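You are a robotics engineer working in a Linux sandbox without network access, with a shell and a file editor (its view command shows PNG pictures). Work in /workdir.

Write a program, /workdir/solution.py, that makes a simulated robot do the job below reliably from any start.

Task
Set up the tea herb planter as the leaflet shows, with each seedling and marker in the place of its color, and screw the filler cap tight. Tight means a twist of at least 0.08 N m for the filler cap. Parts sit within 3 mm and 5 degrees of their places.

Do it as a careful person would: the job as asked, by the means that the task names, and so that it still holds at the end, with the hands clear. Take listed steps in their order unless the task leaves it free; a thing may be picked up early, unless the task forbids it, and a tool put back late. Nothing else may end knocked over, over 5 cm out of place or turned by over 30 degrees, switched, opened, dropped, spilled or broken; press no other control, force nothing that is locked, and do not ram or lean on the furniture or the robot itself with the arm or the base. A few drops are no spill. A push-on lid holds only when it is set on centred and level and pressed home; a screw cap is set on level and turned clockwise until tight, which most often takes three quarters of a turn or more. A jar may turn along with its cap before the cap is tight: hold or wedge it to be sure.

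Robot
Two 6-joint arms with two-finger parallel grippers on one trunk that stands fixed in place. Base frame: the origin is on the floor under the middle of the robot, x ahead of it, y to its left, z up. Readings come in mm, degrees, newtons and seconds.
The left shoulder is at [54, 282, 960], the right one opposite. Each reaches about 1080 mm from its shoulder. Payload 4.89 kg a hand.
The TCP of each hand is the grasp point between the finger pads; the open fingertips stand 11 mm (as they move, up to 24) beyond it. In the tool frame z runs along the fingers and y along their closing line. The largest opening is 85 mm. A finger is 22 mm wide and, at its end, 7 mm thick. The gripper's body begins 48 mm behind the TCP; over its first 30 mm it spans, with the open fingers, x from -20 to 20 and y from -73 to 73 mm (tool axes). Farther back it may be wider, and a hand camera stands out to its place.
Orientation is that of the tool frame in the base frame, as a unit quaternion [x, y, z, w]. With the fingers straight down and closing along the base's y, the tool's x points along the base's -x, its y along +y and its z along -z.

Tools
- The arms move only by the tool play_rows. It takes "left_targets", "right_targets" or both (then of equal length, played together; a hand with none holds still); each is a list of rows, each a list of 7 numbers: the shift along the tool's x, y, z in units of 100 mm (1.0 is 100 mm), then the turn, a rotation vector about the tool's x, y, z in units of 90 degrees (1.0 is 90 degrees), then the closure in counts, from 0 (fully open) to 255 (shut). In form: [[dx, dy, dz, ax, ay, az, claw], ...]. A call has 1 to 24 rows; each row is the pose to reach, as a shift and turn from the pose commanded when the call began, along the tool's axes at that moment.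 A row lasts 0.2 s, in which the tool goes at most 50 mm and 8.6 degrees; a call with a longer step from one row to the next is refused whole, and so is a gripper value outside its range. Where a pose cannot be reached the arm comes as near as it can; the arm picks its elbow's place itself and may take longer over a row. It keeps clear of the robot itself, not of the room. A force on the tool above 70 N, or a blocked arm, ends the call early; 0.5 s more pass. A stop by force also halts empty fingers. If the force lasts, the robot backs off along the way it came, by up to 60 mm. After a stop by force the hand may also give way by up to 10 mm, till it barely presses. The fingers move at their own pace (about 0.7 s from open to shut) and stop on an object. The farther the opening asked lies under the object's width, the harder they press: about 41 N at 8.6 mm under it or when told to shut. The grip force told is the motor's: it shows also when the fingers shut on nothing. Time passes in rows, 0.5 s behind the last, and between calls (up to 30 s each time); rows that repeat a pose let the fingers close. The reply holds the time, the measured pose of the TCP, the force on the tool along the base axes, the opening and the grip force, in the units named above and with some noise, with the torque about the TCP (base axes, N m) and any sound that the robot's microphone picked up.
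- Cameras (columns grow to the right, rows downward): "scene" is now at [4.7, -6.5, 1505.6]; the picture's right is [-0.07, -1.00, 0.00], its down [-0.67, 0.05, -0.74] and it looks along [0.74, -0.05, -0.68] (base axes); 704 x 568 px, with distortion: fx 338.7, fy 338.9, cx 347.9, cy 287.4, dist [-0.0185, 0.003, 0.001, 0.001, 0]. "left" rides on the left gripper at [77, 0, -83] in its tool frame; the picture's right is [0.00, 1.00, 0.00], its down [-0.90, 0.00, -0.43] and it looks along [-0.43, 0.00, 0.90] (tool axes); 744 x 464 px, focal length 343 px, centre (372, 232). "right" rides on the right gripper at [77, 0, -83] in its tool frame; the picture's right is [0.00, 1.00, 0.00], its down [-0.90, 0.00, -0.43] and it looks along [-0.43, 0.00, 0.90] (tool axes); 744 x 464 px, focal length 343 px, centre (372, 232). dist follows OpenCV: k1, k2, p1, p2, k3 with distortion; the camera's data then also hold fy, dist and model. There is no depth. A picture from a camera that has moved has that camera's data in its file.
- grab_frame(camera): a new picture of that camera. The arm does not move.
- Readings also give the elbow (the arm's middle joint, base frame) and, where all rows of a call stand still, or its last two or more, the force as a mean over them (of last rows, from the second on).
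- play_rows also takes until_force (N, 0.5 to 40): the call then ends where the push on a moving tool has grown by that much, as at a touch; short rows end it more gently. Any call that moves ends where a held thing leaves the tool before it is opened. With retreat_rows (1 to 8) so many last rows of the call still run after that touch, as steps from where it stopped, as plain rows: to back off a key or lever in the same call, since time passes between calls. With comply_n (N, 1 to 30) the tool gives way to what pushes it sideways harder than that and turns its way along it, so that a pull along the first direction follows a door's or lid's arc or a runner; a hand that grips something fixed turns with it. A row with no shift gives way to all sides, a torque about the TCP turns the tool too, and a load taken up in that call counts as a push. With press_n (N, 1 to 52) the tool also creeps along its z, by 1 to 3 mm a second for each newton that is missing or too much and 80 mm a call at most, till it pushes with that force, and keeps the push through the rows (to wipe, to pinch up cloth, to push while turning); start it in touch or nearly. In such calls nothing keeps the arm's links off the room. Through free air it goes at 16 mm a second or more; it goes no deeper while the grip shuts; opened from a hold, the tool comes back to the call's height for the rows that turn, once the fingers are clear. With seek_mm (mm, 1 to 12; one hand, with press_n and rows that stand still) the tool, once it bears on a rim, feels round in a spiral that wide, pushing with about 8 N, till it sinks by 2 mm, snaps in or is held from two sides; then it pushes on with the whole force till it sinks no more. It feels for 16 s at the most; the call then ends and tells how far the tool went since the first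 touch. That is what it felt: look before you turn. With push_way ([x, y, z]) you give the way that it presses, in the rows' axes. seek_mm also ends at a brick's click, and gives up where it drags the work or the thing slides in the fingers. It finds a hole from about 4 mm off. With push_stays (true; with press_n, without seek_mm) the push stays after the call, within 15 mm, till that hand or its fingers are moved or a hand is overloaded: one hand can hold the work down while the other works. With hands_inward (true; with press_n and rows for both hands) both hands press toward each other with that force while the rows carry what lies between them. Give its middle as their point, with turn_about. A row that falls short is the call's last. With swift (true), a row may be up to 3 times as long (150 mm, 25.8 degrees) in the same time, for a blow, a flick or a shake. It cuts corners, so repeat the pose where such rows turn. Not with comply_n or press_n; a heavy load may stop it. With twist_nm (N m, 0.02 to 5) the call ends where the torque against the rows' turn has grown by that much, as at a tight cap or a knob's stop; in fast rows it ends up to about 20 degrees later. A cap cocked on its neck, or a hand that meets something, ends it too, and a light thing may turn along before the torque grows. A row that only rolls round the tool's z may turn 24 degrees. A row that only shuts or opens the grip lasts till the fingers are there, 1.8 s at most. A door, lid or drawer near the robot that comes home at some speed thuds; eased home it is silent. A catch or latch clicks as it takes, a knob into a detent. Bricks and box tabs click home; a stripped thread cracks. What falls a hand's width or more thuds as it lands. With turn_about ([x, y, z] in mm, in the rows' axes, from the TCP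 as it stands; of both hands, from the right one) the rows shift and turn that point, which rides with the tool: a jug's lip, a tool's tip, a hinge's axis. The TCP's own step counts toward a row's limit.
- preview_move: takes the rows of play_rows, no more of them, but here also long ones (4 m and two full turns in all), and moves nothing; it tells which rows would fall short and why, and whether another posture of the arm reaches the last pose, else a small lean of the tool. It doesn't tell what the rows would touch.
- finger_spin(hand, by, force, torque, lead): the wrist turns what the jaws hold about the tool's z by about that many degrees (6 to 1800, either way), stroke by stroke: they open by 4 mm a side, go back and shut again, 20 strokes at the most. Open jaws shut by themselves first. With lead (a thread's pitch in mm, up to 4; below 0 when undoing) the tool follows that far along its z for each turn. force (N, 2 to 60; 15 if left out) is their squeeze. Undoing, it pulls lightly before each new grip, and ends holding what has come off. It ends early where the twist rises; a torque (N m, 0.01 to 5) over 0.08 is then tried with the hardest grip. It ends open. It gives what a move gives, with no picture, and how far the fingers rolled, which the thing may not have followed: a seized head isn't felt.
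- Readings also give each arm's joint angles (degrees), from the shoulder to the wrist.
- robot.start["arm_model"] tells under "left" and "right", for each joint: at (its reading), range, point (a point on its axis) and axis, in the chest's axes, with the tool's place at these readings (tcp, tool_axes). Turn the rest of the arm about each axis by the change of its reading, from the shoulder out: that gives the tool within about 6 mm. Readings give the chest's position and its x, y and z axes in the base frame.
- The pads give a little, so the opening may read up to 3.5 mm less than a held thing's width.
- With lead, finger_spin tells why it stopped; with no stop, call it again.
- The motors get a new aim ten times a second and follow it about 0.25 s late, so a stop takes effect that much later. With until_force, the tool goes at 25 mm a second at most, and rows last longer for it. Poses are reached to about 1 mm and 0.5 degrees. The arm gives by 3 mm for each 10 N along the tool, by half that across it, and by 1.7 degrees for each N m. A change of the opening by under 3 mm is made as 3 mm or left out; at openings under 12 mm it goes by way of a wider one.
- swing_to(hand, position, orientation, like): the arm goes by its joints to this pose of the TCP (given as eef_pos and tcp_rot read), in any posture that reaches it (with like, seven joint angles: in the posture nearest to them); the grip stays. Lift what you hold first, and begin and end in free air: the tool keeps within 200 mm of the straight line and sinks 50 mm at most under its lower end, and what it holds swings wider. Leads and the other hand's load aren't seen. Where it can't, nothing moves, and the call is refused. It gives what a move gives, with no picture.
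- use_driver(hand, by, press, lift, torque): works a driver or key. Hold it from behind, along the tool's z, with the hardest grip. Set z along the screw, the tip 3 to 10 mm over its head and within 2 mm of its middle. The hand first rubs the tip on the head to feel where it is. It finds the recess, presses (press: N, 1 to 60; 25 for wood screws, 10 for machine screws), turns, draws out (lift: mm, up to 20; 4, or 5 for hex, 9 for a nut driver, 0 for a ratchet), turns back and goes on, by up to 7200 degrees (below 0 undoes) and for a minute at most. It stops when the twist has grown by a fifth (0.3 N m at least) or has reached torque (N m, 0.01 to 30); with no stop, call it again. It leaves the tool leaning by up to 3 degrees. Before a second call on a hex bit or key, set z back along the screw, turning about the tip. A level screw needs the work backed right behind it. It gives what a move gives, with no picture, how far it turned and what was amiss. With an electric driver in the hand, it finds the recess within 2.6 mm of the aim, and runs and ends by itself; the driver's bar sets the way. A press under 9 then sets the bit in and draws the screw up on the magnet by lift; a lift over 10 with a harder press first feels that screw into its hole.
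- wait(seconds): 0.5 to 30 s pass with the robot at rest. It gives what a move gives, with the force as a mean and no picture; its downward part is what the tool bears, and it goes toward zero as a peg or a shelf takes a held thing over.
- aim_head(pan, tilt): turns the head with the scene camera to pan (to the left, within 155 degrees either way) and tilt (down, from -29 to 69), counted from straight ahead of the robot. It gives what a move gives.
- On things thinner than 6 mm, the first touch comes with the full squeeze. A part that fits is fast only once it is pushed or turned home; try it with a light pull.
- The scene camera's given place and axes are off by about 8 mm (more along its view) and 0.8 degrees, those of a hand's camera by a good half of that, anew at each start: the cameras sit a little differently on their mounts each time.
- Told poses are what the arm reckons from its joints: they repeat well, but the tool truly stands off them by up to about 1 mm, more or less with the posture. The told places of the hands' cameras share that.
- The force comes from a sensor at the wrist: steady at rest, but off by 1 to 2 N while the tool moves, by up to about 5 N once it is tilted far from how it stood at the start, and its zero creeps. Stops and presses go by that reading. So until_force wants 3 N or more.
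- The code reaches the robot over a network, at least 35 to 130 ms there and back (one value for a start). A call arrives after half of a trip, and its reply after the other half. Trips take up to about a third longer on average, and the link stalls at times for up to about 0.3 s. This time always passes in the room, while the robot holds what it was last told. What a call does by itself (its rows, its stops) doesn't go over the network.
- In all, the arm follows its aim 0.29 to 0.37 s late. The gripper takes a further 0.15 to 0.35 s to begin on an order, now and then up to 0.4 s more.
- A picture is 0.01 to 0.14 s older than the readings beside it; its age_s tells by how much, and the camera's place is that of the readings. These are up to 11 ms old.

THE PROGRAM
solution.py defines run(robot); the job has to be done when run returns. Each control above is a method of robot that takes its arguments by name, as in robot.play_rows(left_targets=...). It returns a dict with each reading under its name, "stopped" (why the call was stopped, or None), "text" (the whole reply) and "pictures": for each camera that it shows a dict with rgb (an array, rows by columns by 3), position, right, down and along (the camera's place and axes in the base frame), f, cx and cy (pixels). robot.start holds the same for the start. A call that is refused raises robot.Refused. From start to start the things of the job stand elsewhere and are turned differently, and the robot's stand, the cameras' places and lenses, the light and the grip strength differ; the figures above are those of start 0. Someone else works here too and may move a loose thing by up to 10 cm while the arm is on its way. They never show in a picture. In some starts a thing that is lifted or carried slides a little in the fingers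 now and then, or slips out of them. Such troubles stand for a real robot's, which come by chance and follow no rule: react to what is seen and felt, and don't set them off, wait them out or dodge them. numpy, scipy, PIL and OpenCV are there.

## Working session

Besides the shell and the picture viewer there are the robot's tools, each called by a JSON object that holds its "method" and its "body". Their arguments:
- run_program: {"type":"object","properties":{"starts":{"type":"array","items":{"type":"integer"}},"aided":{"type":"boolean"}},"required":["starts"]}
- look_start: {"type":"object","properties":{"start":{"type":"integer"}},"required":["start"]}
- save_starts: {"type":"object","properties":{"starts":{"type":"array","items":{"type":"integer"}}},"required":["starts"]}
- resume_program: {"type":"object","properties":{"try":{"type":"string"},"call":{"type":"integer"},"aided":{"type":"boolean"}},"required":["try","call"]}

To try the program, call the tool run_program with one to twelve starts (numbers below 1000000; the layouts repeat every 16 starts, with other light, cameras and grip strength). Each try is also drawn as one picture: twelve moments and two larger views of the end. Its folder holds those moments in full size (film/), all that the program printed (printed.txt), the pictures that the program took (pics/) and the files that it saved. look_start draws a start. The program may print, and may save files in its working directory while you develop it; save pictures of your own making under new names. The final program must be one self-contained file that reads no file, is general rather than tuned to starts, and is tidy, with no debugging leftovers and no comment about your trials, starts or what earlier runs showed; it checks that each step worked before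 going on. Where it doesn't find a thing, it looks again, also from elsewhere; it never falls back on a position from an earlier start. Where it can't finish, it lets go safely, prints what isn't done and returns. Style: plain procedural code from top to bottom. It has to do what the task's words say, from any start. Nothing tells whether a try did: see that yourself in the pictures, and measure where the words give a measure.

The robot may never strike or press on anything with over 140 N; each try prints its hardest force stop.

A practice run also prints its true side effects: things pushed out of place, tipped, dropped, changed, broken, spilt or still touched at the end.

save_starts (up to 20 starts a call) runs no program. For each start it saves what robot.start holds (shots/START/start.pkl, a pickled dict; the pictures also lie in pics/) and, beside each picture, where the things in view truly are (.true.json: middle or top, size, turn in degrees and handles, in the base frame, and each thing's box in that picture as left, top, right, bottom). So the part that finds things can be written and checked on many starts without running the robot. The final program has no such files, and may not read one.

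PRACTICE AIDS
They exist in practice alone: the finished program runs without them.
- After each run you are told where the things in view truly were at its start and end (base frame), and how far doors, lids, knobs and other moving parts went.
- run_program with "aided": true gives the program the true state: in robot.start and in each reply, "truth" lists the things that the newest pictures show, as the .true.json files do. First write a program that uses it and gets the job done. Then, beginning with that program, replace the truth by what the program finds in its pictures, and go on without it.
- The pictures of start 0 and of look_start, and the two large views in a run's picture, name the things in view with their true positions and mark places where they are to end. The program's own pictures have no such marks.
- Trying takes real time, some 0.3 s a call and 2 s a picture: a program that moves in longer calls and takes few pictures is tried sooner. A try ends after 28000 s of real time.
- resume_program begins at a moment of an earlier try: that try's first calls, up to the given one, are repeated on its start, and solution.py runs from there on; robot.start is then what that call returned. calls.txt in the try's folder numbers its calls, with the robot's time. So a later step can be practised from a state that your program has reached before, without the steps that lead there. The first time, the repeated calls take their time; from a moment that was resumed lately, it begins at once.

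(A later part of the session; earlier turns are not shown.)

```bash
cd /workdir; cat > /tmp/sheet.py <<'E'
import sys,glob,cv2,numpy as np
def sheet(run,a,b,out,cols=6,w=310):
    ps=sorted(glob.glob(f'runs/{run}/pics/*.png'))[3:]
    ims=[]
    for i in range(a,b):
        im=cv2.imread(ps[i]); h=int(w*464/744); im=cv2.resize(im,(w,h),interpolation=cv2.INTER_AREA)
        cv2.putText(im,f'{i} '+ps[i].split('/')[-1][:-4],(3,14),0,0.5,(0,0,255),1)
        ims.append(im)
    while len(ims)%cols: ims.append(np.zeros_like(ims[0]))
    cv2.imwrite(out,np.vstack([np.hstack(ims[i:i+cols]) for i in range(0,len(ims),cols)]))
sheet(sys.argv[1],int(sys.argv[2]),int(sys.argv[3]),sys.argv[4])
E
python /tmp/sheet.py 050_start299 32 62 v/a.png; python /tmp/sheet.py 050_start304 95 126 v/b.png; python /tmp/sheet.py 050_start301 32 62 v/c.png; cat src/f_job.py
```

```text
# ---------------------------------------------------------------- taking and setting down

HOLDING = {}         # the grip of each hand that has something in it
NUDGES = [(0, 0), (1.3, 0), (-1.3, 0), (0, 1.3), (0, -1.3), (2.6, 0), (-2.6, 0)]


def grip_pose(grip, lean):
    """The tool's pose in the frame of the thing that it holds."""
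    c, s = np.cos(np.radians(lean)), np.sin(np.radians(lean))
    pad = pose(-np.sign(s) * max(0, 8 * abs(s) + 11 * c - grip['beyond']), 0, 8 * c + 11 * abs(s))
    return grip['at'] @ pad @ fingers_down(0, lean) @ pose(z=8 - tip_depth(grip['width']))


def plan_move(hand, kind, T, goals=None):
    """The best way for a hand to take a thing at T and to bring it to one of the goals, if it has any. Or None."""
    name = kind.split()[-1]
    turns = [pose(yaw=yaw) for yaw in ([0] if name in BIG + ['marker'] else range(-180, 180, 15))]
    starts, ends = [T @ turn for turn in turns], [goal @ turn for goal in goals or [] for turn in turns]
    solids = obstacles([(k, U) for k, U in set_up() + LOOSE if k != kind or k not in BIG])
    limit, plan = BLOCKED, None
    for grip in GRIPS[name]:
        for lean in grip['leans'] if tilt_of(T) <= grip['tilt'] else []:
            grasp, left = grip_pose(grip, lean), limit - grip['cost']
            cost, start = best_pose(hand, starts, grasp, grip['wide'], solids, left)
            if start is not None:
                more, goal = 0, start
                if goals is not None:
                    more, goal = best_pose(hand, ends, grasp, grip['loose'], solids, left - cost)
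                if goal is not None:
                    limit = grip['cost'] + cost + more
                    plan = {'hand': hand, 'kind': kind, 'grip': grip, 'grasp': grasp, 'start': start, 'goal': goal}
    return plan


def plan_for_either(hand, kind, T, goals=None):
    return plan_move(hand, kind, T, goals) or plan_move(OTHER[hand], kind, T, goals)


def free_spots(T):
    """Some bare places on the table, first those near a pose and in easy reach."""
    spots = []
    places = [(x, y) for x in range(740, 921, 20) for y in range(-520, 481, 20)]
    for spot in sorted(places, key=lambda xy: norm(xy - T[:2, 3]) + xy[0]):
        if len(spots) < 10 and all(norm(spot - other[:2, 3]) > 70 for other in spots) and is_bare(spot, 55):
            spots.append(pose(*spot, TABLE))
    return spots


def next_move(hand, kind, T, seat):
    """A part goes to its seat if it can. If not, it is stood or laid where it can be taken on from. None if no grip
    will do."""
    name = kind.split()[-1]
    stands, upright = 0 in RESTS[name], tilt_of(T) < 15
    sides = [pose(), pose(yaw=180)] if name == 'marker' else [pose()]
    seats = [FIXED['deck'] @ seat @ side for side in sides]
    plan = plan_for_either(hand, kind, T, seats[:1] if upright else seats) if upright or not stands else None
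    if plan is not None:
        return dict(plan, to_seat=True)
    if plan_for_either(hand, kind, T) is None:
        return None
    spots = [spot for spot in free_spots(T) if not stands or plan_for_either(hand, kind, spot, seats)]
    plan = plan_for_either(hand, kind, T, spots) if stands else None
    for spot in spots:
        if plan is None:
            lying = [resting(kind, spot @ pose(yaw=yaw) @ pose(pitch=RESTS[name][stands]) @ side @ pose(z=-25), TABLE)
                     for yaw in range(30, 360, 60) for side in sides]
            lying = [U for U in lying if plan_for_either(hand, kind, U, [spot] if stands else seats)]
            plan = plan_for_either(hand, kind, T, lying)
    return plan and dict(plan, to_seat=False)


def pushes(kind, T):
    """The shifts that leave a part clear of the other things and don't send it over an edge, first those that take
    it into the open and near."""
    body = np.vstack(bodies_of([(kind, T)]))
    walls = [wall for wall in obstacles(set_up() + LOOSE) if wall[3][2] > body[:, 2].min() + 22]
    choices = []
    for shift in (put(pose(yaw=yaw), [length, 0, 0]) for yaw in range(0, 360, 15) for length in (35, 70)):
        end = body.mean(0) + shift
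        stays_up = on_table(end + [-50, 0, 0]) and ground(end + 0.3 * shift) > body[:, 2].min() - 35
        if stays_up and min(gaps(body + k * shift, walls).min() for k in (0.4, 0.7, 1)) > 0:
            room = min([70] + [norm(away_from(shape, put(inv(U), end))) for shape, U, _, _ in walls])
            choices.append((room - max(end[0] - 860, 0) / 2, shift))
    return [shift for _, shift in sorted(choices, key=lambda choice: -choice[0])]


def plan_push(kind, T):
    """A hand, the pose of its shut fingers beside a part, and the shift with which they push it into the open."""
    body = np.vstack(bodies_of([(kind, T)]))
    middle = body.mean(0)
    for shift, gap in product(pushes(kind, T), (17, 32)):
        along = shift / norm(shift)
        in_line = body[abs(np.cross(body - middle, along)[:, 2]) < 14]
        start = middle - (((middle - in_line) @ along).max() + gap) * along
        shift = shift + (gap - 11) * along
        frames = [pose(*start[:2], body[:, 2].min(), yaw=yaw) for yaw in range(-180, 180, 15)]
        swept = [(k, pose(*-part * shift) @ U) for k, U in set_up() + LOOSE for part in (0, 0.25, 0.5, 0.75, 1)]
        solids = obstacles(swept + [(kind, T)])
        for hand, lean in product(SIDE, PUSH['leans']):
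            grasp = grip_pose(PUSH, lean)
            frame = best_pose(hand, frames, grasp, 0, solids, BLOCKED)[1]
            if frame is not None and reachable(hand, pose(*shift) @ frame @ grasp):
                return hand, frame @ grasp, shift
    raise Trouble(f'there is no way to take the {kind} where it is')


def push_aside(robot, kind, T):
    """Pushes a part that no grip can take into the open. Returns where it should be then."""
    hand, tool, shift = plan_push(kind, T)
    park(robot, OTHER[hand])
    set_fingers(robot, hand, 0)
    travel(robot, hand, pose(z=55) @ tool)
    if not move(robot, hand, tool, step=5, until_force=4):
        move(robot, hand, pose(*shift) @ tool, step=4, until_force=4)
        move(robot, hand, pose(*-8 * shift / norm(shift)) @ tool_pose(hand))
    move(robot, hand, at_height(tool_pose(hand), CLEAR + 30), step=15)
    return pose(*shift) @ T


def take(robot, plan):
    """Grips a thing if it is still where it was. Returns its pose in the tool's frame, or None."""
    hand, kind, grip, grasp = plan['hand'], plan['kind'], plan['grip'], plan['grasp']
    if tool_pose(hand)[2, 3] < CLEAR:
        move(robot, hand, at_height(tool_pose(hand), CLEAR + 30), step=25)
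    set_fingers(robot, hand, grip['wide'])
    travel(robot, hand, pose(z=55) @ plan['start'] @ grasp)
    view = look(robot, hand)
    T, share = refit([in_the_clear(view, middle_of(kind, plan['start']))], kind, plan['start'], 8)
    if share < 0.5:
        return None
    around = [(k, U) for k, U in find_parts([view], hand if kind in BIG else home_of(kind), T)
              if norm(U[:2, 3] - middle_of(kind, T)[:2]) > 45]
    LOOSE.extend([(k, U) for k, U in around if all(norm(U[:2, 3] - V[:2, 3]) > 12 for _, V in LOOSE)])
    tool = T @ grasp
    if gaps(hand_points(hand, tool, grip['wide']), obstacles(LOOSE)).min() < 0.5:
        return None
    settle(robot, hand, pose(*55 * ([0, 0, 1] - tool[2, 1] * tool[:3, 1])) @ tool)
    if not move(robot, hand, tool, step=5, until_force=4):
        HOLDING[hand] = grip
        if -2.2 < set_fingers(robot, hand, grip['hold']) - grip['width'] < 3:
            held = inv(tool_pose(hand)) @ T
            return pose(y=-(held @ grip['at'])[1, 3]) @ held
    let_go(robot, hand, grip['wide'])
    return None


def let_go(robot, hand, width):
    set_fingers(robot, hand, width)
    HOLDING.pop(hand, None)
    move(robot, hand, pose(z=60) @ tool_pose(hand), step=12)


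def feels(hand):
    """Whether the fingers are still held apart by what they took."""
    return hand in HOLDING and READINGS[hand + '_grip_width'] > HOLDING[hand]['width'] - 2.2


def unseen(kind):
    """Stand-ins for the parts that were not seen, apart from one of this kind, so that a load is carried over them."""
    missing = {home_of(k) for k in KIT['left'] + KIT['right']
               if still_wanted(k) > sum(other == k for other, _ in LOOSE) + (k == kind)}
    stand_ins = {'left': ('table', pose(z=TABLE + 53)), 'right': ('rack', pose(z=88) @ FIXED['rack'])}
    return [stand_ins[side] for side in missing]


def bring(robot, plan, held):
    """Carries a part over its goal, and measures the deck there. Returns the goal, or None if the part was lost."""
    hand, kind, goal = plan['hand'], plan['kind'], plan['goal']
    load = np.vstack(bodies_of([(kind, held)]))
    for _ in range(4):
        if carry(robot, hand, goal @ inv(held), load, obstacles(set_up() + LOOSE + unseen(kind))) or not feels(hand):
            return None
        view = look(robot, hand)
        T = view['tool'] @ held
        if 'seedling' in kind and cover([view], kind, T, np.zeros((1, 3)), middle_of(kind, T)[2] - 8)[0] < 0.25:
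            return None
        if not plan['to_seat'] or view['tool'][2, 2] > -0.5:     # a level hand sees the deck badly
            return goal
        before = FIXED['deck']
        moved = None if locate_deck(view, [(kind, T)]) else find_big([view], 'deck', TABLE + 80)
        if moved is not None:
            FIXED['deck'], FIXED['trough'] = moved, moved @ pose(z=-80)
        goal = FIXED['deck'] @ inv(before) @ goal
        if norm((goal - T)[:2, 3]) < 6:
            return goal
    return None


def lower(robot, hand, tool, offsets):
    """Feels its way down to a pose, trying beside it where it is held up. Returns whether it got there."""
    above = tool_pose(hand)[2, 3]
    for dx, dy in offsets:
        goal = pose(dx, dy, HOLDING[hand]['short']) @ tool
        move(robot, hand, at_height(tool_pose(hand), above), step=10)
        settle(robot, hand, at_height(goal, above))
        stopped = move(robot, hand, goal, step=2, until_force=4)
        if LOST in stopped or not feels(hand) or tool_pose(hand)[2, 3] < goal[2, 3] + 8:
            if stopped:         # nothing is let go under pressure
                move(robot, hand, pose(z=2.5) @ tool_pose(hand))
            return True
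    return False


def sits(view, kind, T):
    """Whether the picture shows a part at that pose. A dome shows its outline faintly, but it veils its black pot."""
    seen, share = refit([view], kind, T, 6)
    if kind == 'dome':
        return share > 0.35 and cover([view], 'pot', T @ pose(z=-42.5), np.zeros((1, 3)), T[2, 3] + 2)[0] < 0.07
    return share > 0.5 and norm((seen - T)[:3, 3]) < 2.6 and not (kind == 'cap' and cap_is_reversed([view], seen))


def make_move(robot, plan):
    """Takes a part and sets it down as planned. Returns where it should be now, and whether it is seen in its seat."""
    hand = plan['hand']
    park(robot, OTHER[hand])
    held = take(robot, plan)
    if held is None:
        return plan['start'], False
    goal = bring(robot, plan, held)
    down = goal is not None and lower(robot, hand, goal @ inv(held), NUDGES if plan['to_seat'] else NUDGES[:1])
    if goal is not None and plan['to_seat'] and not down:
        if bring(robot, dict(plan, goal=plan['start'], to_seat=False), held) is not None:
            lower(robot, hand, plan['start'] @ inv(held), NUDGES)
    T = tool_pose(hand) @ held
    let_go(robot, hand, plan['grip']['loose'])
    return T, down and plan['to_seat'] and sits(look(robot, hand), plan['kind'], goal)


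def place(robot, kind, seat):
    """Brings one part of a kind to its seat on the deck, and goes after it if it is moved or falls on the way."""
    hand = home_of(kind)
    survey(robot, hand, kind)
    ways = [(norm((FIXED['deck'] @ seat - T)[:2, 3]), n) for n, (k, T) in enumerate(LOOSE) if k == kind]
    if ways:
        T = LOOSE.pop(min(ways)[1])[1]
    else:
        hand, T = hunt(robot, hand, kind, [])
    for _ in range(10):
        if norm((FIXED['deck'] @ seat - T)[:3, 3]) < 2.6 and tilt_of(T) < 6:
            break
        plan = next_move(hand, kind, T, seat)
        left_at, seated = (push_aside(robot, kind, T), False) if plan is None else make_move(robot, plan)
        if seated:
            break
        hand, T = hunt(robot, hand, kind, [middle_of(kind, left_at), middle_of(kind, T)])
    else:
        raise Trouble(f'the {kind} does not get into its place')
    PLACED.append((kind, seat))


def clear_hands(robot):
    """Sets down whatever a hand still holds, and takes both hands away."""
    for hand in ('right', 'left'):
        try:
            if hand in HOLDING:
                move(robot, hand, at_height(tool_pose(hand), TABLE + 40), step=4, until_force=4)
                let_go(robot, hand, HOLDING[hand]['wide'])
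            park(robot, hand)
        except (Trouble, robot.Refused) as trouble:
            print(f'The {hand} hand is not clear: {trouble}')


def place_all(robot, parts):
    """Places the parts of one step. One that can't be got at has another turn when the others are out of the way."""
    for_later = []
    for kind, seat in parts:
        try:
            place(robot, kind, seat)
        except Trouble:
            clear_hands(robot)
            for_later.append((kind, seat))
    for kind, seat in for_later:
        place(robot, kind, seat)


# ---------------------------------------------------------------- the steps

def slide_path(start, end):
    """Poses of the trough on its way between the other things."""
    points = np.vstack(bodies_of(LOOSE + [('rack', FIXED['rack'])]))[:, :2]
    path = []
    for k in np.linspace(0, 1, 11)[1:]:
        x, y = start[:2, 3] + k * (end[:2, 3] - start[:2, 3])
        yaw = yaw_of(start) + min(1, 1.5 * k) * (yaw_of(end) - yaw_of(start))
        choices = []
        for dy in range(-40, 41, 4):
            for turn in (0, -3, 3, -6, 6):
                T = pose(x, y + dy, TABLE, yaw=yaw + turn)
                gap = (abs((points - T[:2, 3]) @ T[:2, :2]) - [65, 180]).max(1).min()
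                jump = norm((put(T, [-63, 150, 0]) - put((path or [start])[-1], [-63, 150, 0]))[1:])
                choices.append((max(0, 14 - gap) ** 2 + abs(dy) / 10 + abs(turn) / 2 + jump / 8, len(choices), T))
        path.append(min(choices)[2])
    return path


def make_room_for_handle(robot):
    """Draws the deck forward by its handle's ends, where the trough stands too near for a grip on its faces."""
    tool = FIXED['deck'] @ pose(51, 0, 6 + tip_depth(70)) @ fingers_down(0)
    set_fingers(robot, 'right', 85)
    travel(robot, 'right', pose(z=50) @ tool)
    if not move(robot, 'right', tool, step=5, until_force=4):
        set_fingers(robot, 'right', 66)
        move(robot, 'right', pose(-18) @ tool, step=5)
        FIXED['deck'] = pose(-18) @ FIXED['deck']
    let_go(robot, 'right', 85)


def grab(robot, hand, kind):
    """Grips the deck or the trough, following it if it has been moved. Returns its pose in the tool's frame."""
    for _ in range(4):
        plan = plan_move(hand, kind, FIXED[kind])
        if plan is None and kind == 'deck':
            make_room_for_handle(robot)
            plan = plan_move(hand, kind, FIXED[kind])
        held = None if plan is None else take(robot, plan)
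        if held is not None:
            return held
        if kind == 'deck':
            find_fallen_deck(robot)
        else:
            locate_big(robot, hand, kind, TABLE)
    raise Trouble(f'the {kind} could not be taken')


def draw_trough(robot, goal):
    """The left hand slides the trough along the table by its wall."""
    held = grab(robot, 'left', 'trough')
    start = tool_pose('left') @ held
    move(robot, 'left', *[at_height(T, start[2, 3]) @ inv(held) for T in slide_path(start, goal)], step=12)
    FIXED['trough'] = tool_pose('left') @ held
    let_go(robot, 'left', HOLDING['left']['loose'])


def lift_deck(robot, goal):
    """The right hand holds the deck above the trough's goal, a little aside. Returns its pose in the tool's frame."""
    park(robot, 'left')
    held = grab(robot, 'right', 'deck')
    tool = slide_path(FIXED['trough'], goal)[-1] @ pose(0, -65, 80 + 36) @ inv(held)
    move(robot, 'right', at_height(tool_pose('right'), max(tool[2, 3], tool_pose('right')[2, 3] + 25)), tool, step=12)
    FIXED['deck'] = tool_pose('right') @ held
    return held


def seat_deck(robot, held):
    """The right hand lowers the deck onto the trough while the left one watches. Returns whether it sits there."""
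    trough = FIXED['trough']
    travel(robot, 'left', trough @ pose(31, 168, 240) @ fingers_down(0, -10))
    move(robot, 'right', trough @ pose(10, -70, 80 + 36) @ inv(held), step=15)
    FIXED['deck'] = tool_pose('right') @ held
    view = behind(look(robot, 'left'), bodies_of([('deck', FIXED['deck'])]), 6)
    trough, share = fit([view], 'trough', trough, [5, 5, 0.5, 0, 0, 2])
    if not feels('right'):
        return False
    if share < 0.5:
        locate_big(robot, 'left', 'trough', TABLE)
        return False
    goal = trough @ pose(z=80 + 14)
    settle(robot, 'right', goal @ inv(held))
    FIXED['deck'] = fit([look(robot, 'left')], 'deck', goal, [5, 5, 5, 2, 1, 2])[0]
    tool = goal @ inv(FIXED['deck']) @ tool_pose('right')
    for dx, dy in NUDGES:
        settle(robot, 'right', pose(dx, dy) @ tool)
        move(robot, 'right', pose(dx, dy, -15) @ tool, step=1.5, until_force=5)
        down = tool[2, 3] - tool_pose('right')[2, 3] > 11 and feels('right')
        if down or not feels('right'):
            break
    let_go(robot, 'right', HOLDING['right']['loose'])
    FIXED['deck'] = trough @ pose(z=80)
    park(robot, 'right')
    return down and locate_deck(look(robot, 'left'))


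def put_deck_on(robot):
    """The trough stands too far off for the work to come: one hand lifts the deck, the other draws the trough
    into its place, and the deck goes on it there."""
    goal = pose(max(FIXED['deck'][0, 3], 765), FIXED['deck'][1, 3], TABLE, yaw=yaw_of(FIXED['deck']))
    held = lift_deck(robot, goal)
    for _ in range(10):
        if not feels('right'):
            HOLDING.pop('right', None)
            find_fallen_deck(robot)
            held = lift_deck(robot, goal)
        elif FIXED['trough'][0, 3] > goal[0, 3] + 15:
            draw_trough(robot, goal)
        elif seat_deck(robot, held):
            return
    raise Trouble('the deck does not get onto the trough')


def spin_cap(robot):
    """Turns the cap till it is tight. Returns how far it went, or 0 if it did not get tight."""
    turned = 0
    for _ in range(2):
        READINGS.update(robot.finger_spin(hand='right', by=900, force=20, torque=0.16, lead=3))
        turned += abs(READINGS['fingers rolled'])
        if 'torque asked' in (READINGS['stopped'] or ''):
            return turned
    return 0


def screw_cap_tight(robot):
    """The left hand holds the planter down while the right one turns the cap."""
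    park(robot, 'right')
    set_fingers(robot, 'left', 0)
    press = FIXED['deck'] @ pose(-18, 102, tip_depth(0)) @ fingers_down(-90)
    travel(robot, 'left', pose(z=4) @ press)
    play(robot, 'left', [tool_pose('left')] * 8, press_n=15, push_stays=True)
    set_fingers(robot, 'right', 58)
    grip = pose(*NECK, 21 + tip_depth(45)) @ fingers_down(0)
    travel(robot, 'right', FIXED['deck'] @ pose(z=70) @ grip)
    locate_deck(look(robot, 'right'))
    settle(robot, 'right', FIXED['deck'] @ pose(z=25) @ grip)
    move(robot, 'right', FIXED['deck'] @ grip, step=4, until_force=4)
    turned = spin_cap(robot)
    if turned < 270:
        raise Trouble('the cap does not get tight')
    PLACED[-1] = ('cap', pose(*NECK, 4.5))
    let_go(robot, 'right', 58)
    locate_deck(look(robot, 'right'))
    park(robot, 'right')


def get_ready(robot):
    """Finds the deck, the trough, the rack and the parts round them, and how the hands' cameras sit."""
    study_deck(robot, 'right')
    locate_big(robot, 'right', 'trough', TABLE)
    locate_big(robot, 'right', 'rack', TABLE)
    survey(robot, 'right', 'gauge')
    study_deck(robot, 'left')
    survey(robot, 'left', 'pot')


def run(robot):
    READINGS.update(robot.start)
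    try:
        get_ready(robot)
        put_deck_on(robot)
        place_all(robot, [('strainer', pose(*NECK, -16))])
        place_all(robot, [('cap', pose(*NECK, 9))])
        screw_cap_tight(robot)
        place_all(robot, [('pot', pose(8, y, -40)) for y in ROWS[::-1]])
        place_all(robot, [(herb + ' seedling', pose(8, y, -36)) for herb, y in zip(HERBS, ROWS)])
        place_all(robot, [('dome', pose(8, y, 2.5)) for y in ROWS[::-1]])
        place_all(robot, [(herb + ' marker', pose(-44, y, -22)) for herb, y in zip(HERBS, ROWS)]
                  + [('gauge', pose(*GAUGE_HOLE, -61.5))])
    except (Trouble, robot.Refused) as trouble:
        left_out = [kind for kind in dict.fromkeys(KIT['left'] + KIT['right']) if still_wanted(kind)]
        print(f'Not done: {trouble}. Not in place: {", ".join(left_out)}.')
    clear_hands(robot)
```

View /workdir/v/a.png

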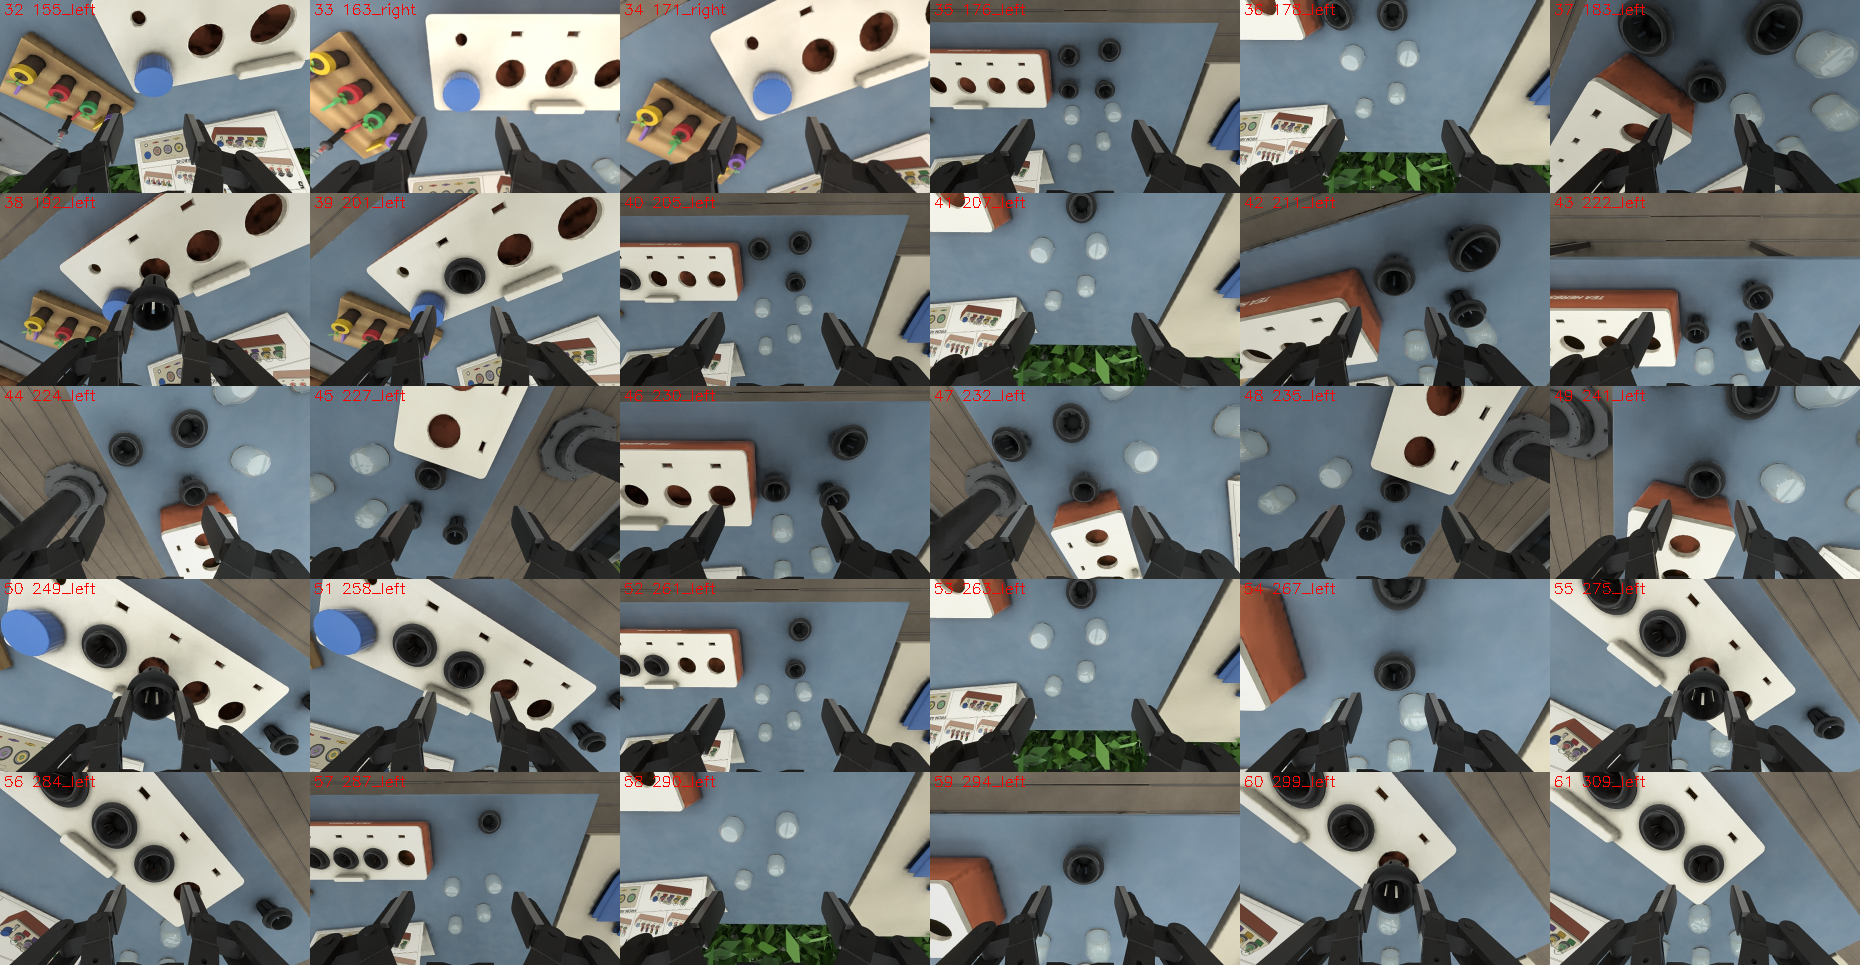

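```bash
cd /workdir; sed -n 205,226p runs/050_start299/calls.txt | cut -c1-220
```

```text
205 438.9 s grab_frame
206 440.2 s play_rows
207 441.3 s play_rows
208 442.4 s play_rows
209 445.5 s play_rows
210 447.0 s play_rows
211 452.2 s play_rows
212 453.7 s play_rows
213 453.7 s grab_frame
214 454.9 s play_rows
215 456.0 s play_rows
216 457.1 s play_rows
217 462.2 s play_rows
218 464.4 s play_rows
219 465.9 s play_rows
220 468.0 s play_rows
221 468.1 s grab_frame
222 469.9 s play_rows
223 472.6 s play_rows
224 472.7 s grab_frame
225 474.4 s play_rows
226 474.5 s grab_frame
```

View /workdir/v/b.png

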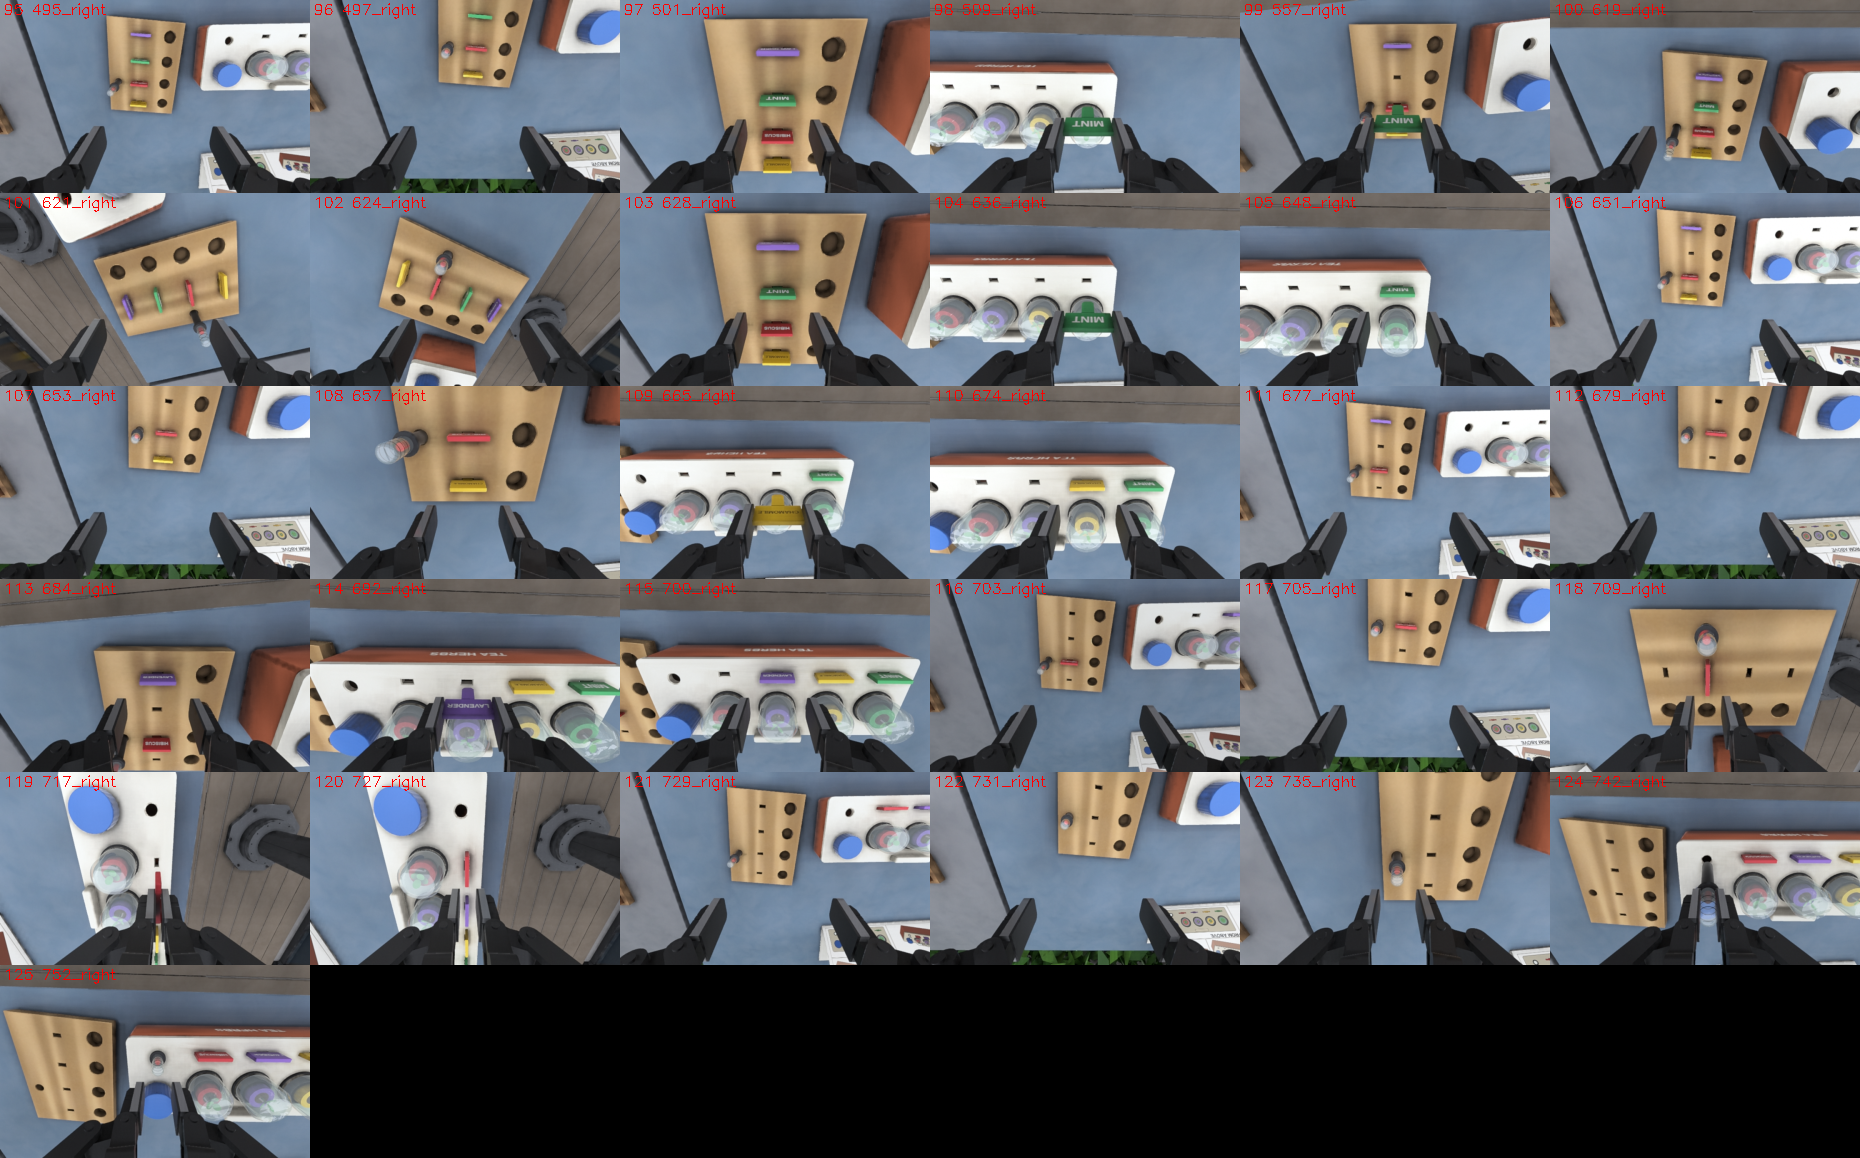

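View /workdir/v/c.png

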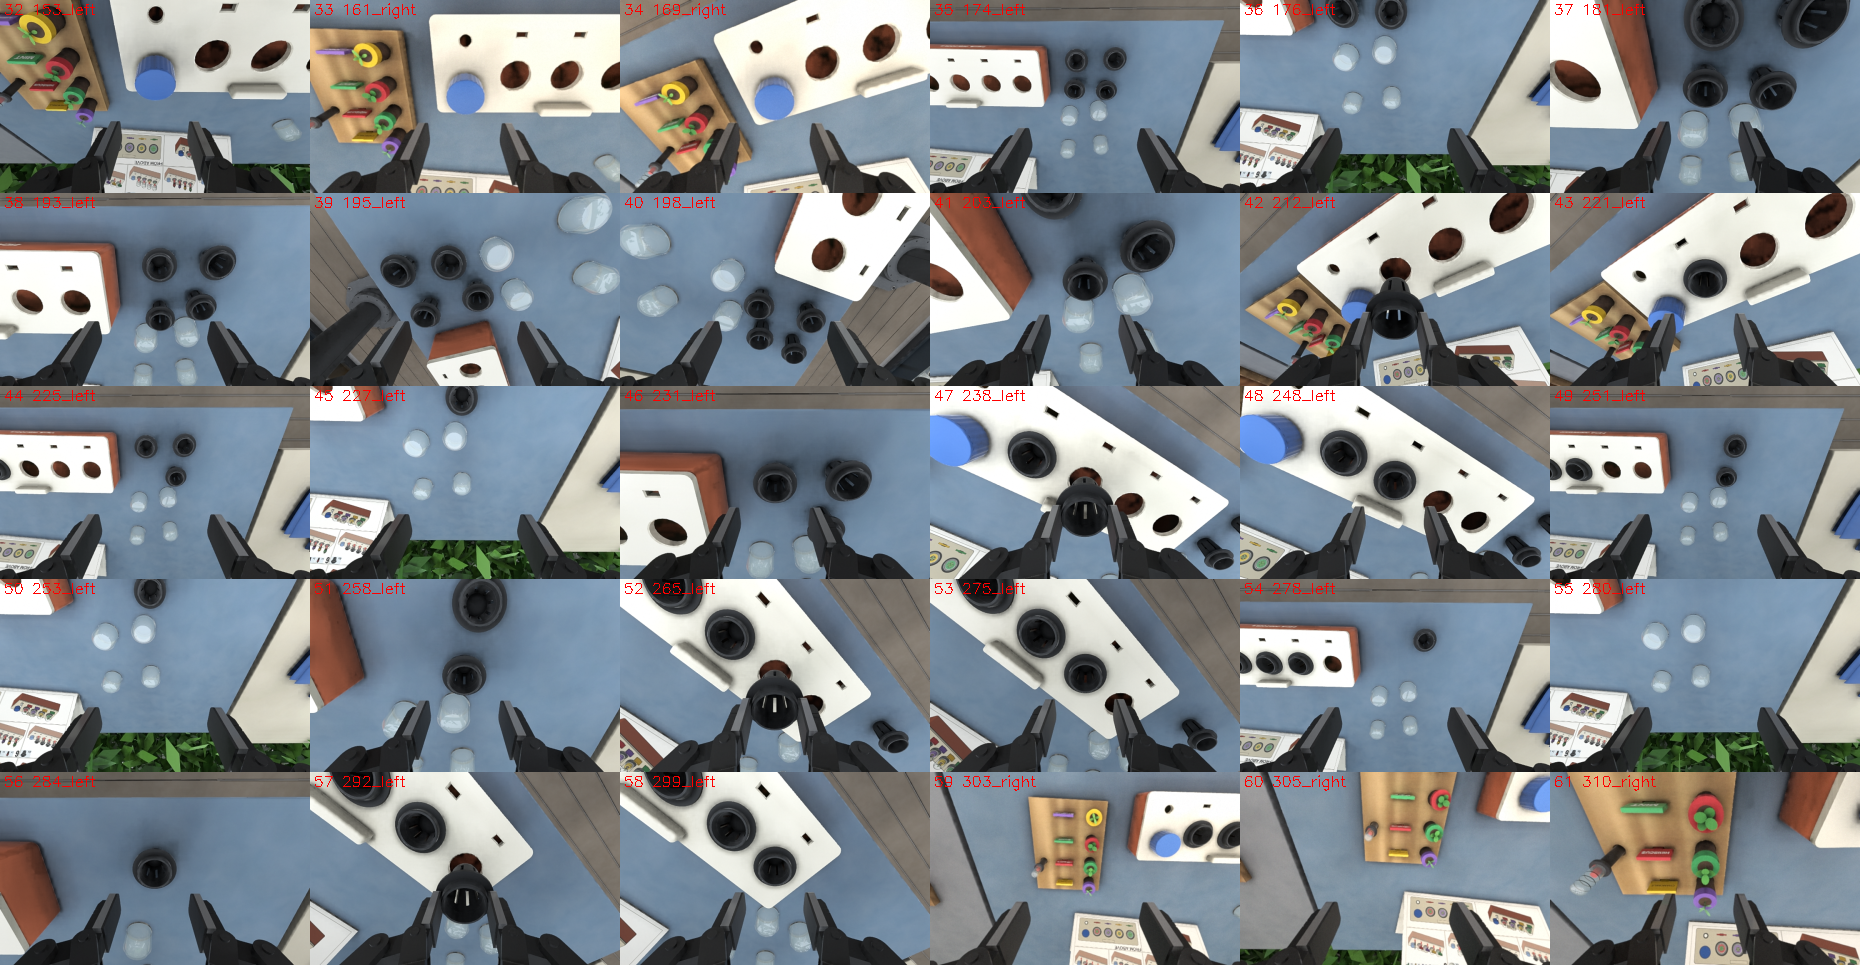

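```bash
cd /workdir; cat > /tmp/sheet2.py <<'E'
import glob,cv2,numpy as np,re
rows=[]
for s in (300,302,303,306):
    ps=sorted(glob.glob(f'runs/050_start{s}/pics/*.png'))[3:]
    n=[int(p.split('/')[-1][:3]) for p in ps]
    print(s,[(i,n[i]) for i in range(35,62)])
E
python /tmp/sheet2.py; for s in 300 302 303 306; do python /tmp/sheet.py 050_start$s 35 59 v/p$s.png; done; python - <<'E'
import cv2,numpy as np
cv2.imwrite('/workdir/v/a.png',np.vstack([cv2.imread(f'/workdir/v/p{s}.png') for s in (300,302)]))
cv2.imwrite('/workdir/v/b.png',np.vstack([cv2.imread(f'/workdir/v/p{s}.png') for s in (303,306)]))
E
ls runs/050_start299/film | head -40; ls runs/050_start299/pics | tail -4
```

```text
300 [(35, 173), (36, 175), (37, 180), (38, 189), (39, 197), (40, 202), (41, 204), (42, 208), (43, 216), (44, 225), (45, 228), (46, 231), (47, 235), (48, 242), (49, 250), (50, 253), (51, 255), (52, 260), (53, 270), (54, 272), (55, 276), (56, 278), (57, 280), (58, 284), (59, 288), (60, 295), (61, 305)]
302 [(35, 176), (36, 178), (37, 183), (38, 194), (39, 196), (40, 199), (41, 204), (42, 213), (43, 222), (44, 226), (45, 228), (46, 232), (47, 240), (48, 249), (49, 252), (50, 254), (51, 259), (52, 266), (53, 276), (54, 279), (55, 281), (56, 285), (57, 293), (58, 302), (59, 306), (60, 308), (61, 313)]
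303 [(35, 187), (36, 189), (37, 194), (38, 202), (39, 212), (40, 215), (41, 218), (42, 222), (43, 233), (44, 235), (45, 238), (46, 241), (47, 243), (48, 246), (49, 252), (50, 259), (51, 269), (52, 272), (53, 274), (54, 278), (55, 286), (56, 295), (57, 298), (58, 301), (59, 305), (60, 312), (61, 322)]
306 [(35, 174), (36, 176), (37, 181), (38, 190), (39, 192), (40, 195), (41, 198), (42, 200), (43, 203), (44, 208), (45, 216), (46, 226), (47, 229), (48, 231), (49, 236), (50, 243), (51, 251), (52, 254), (53, 256), (54, 260), (55, 268), (56, 277), (57, 280), (58, 283), (59, 287), (60, 294), (61, 304)]
00_0s.png
01_38s.png
02_63s.png
03_103s.png
04_149s.png
05_213s.png
06_336s.png
07_488s.png
08_676s.png
09_878s.png
10_978s.png
11_1138s.png
643_right.json
643_right.png
652_right.json
652_right.png
```

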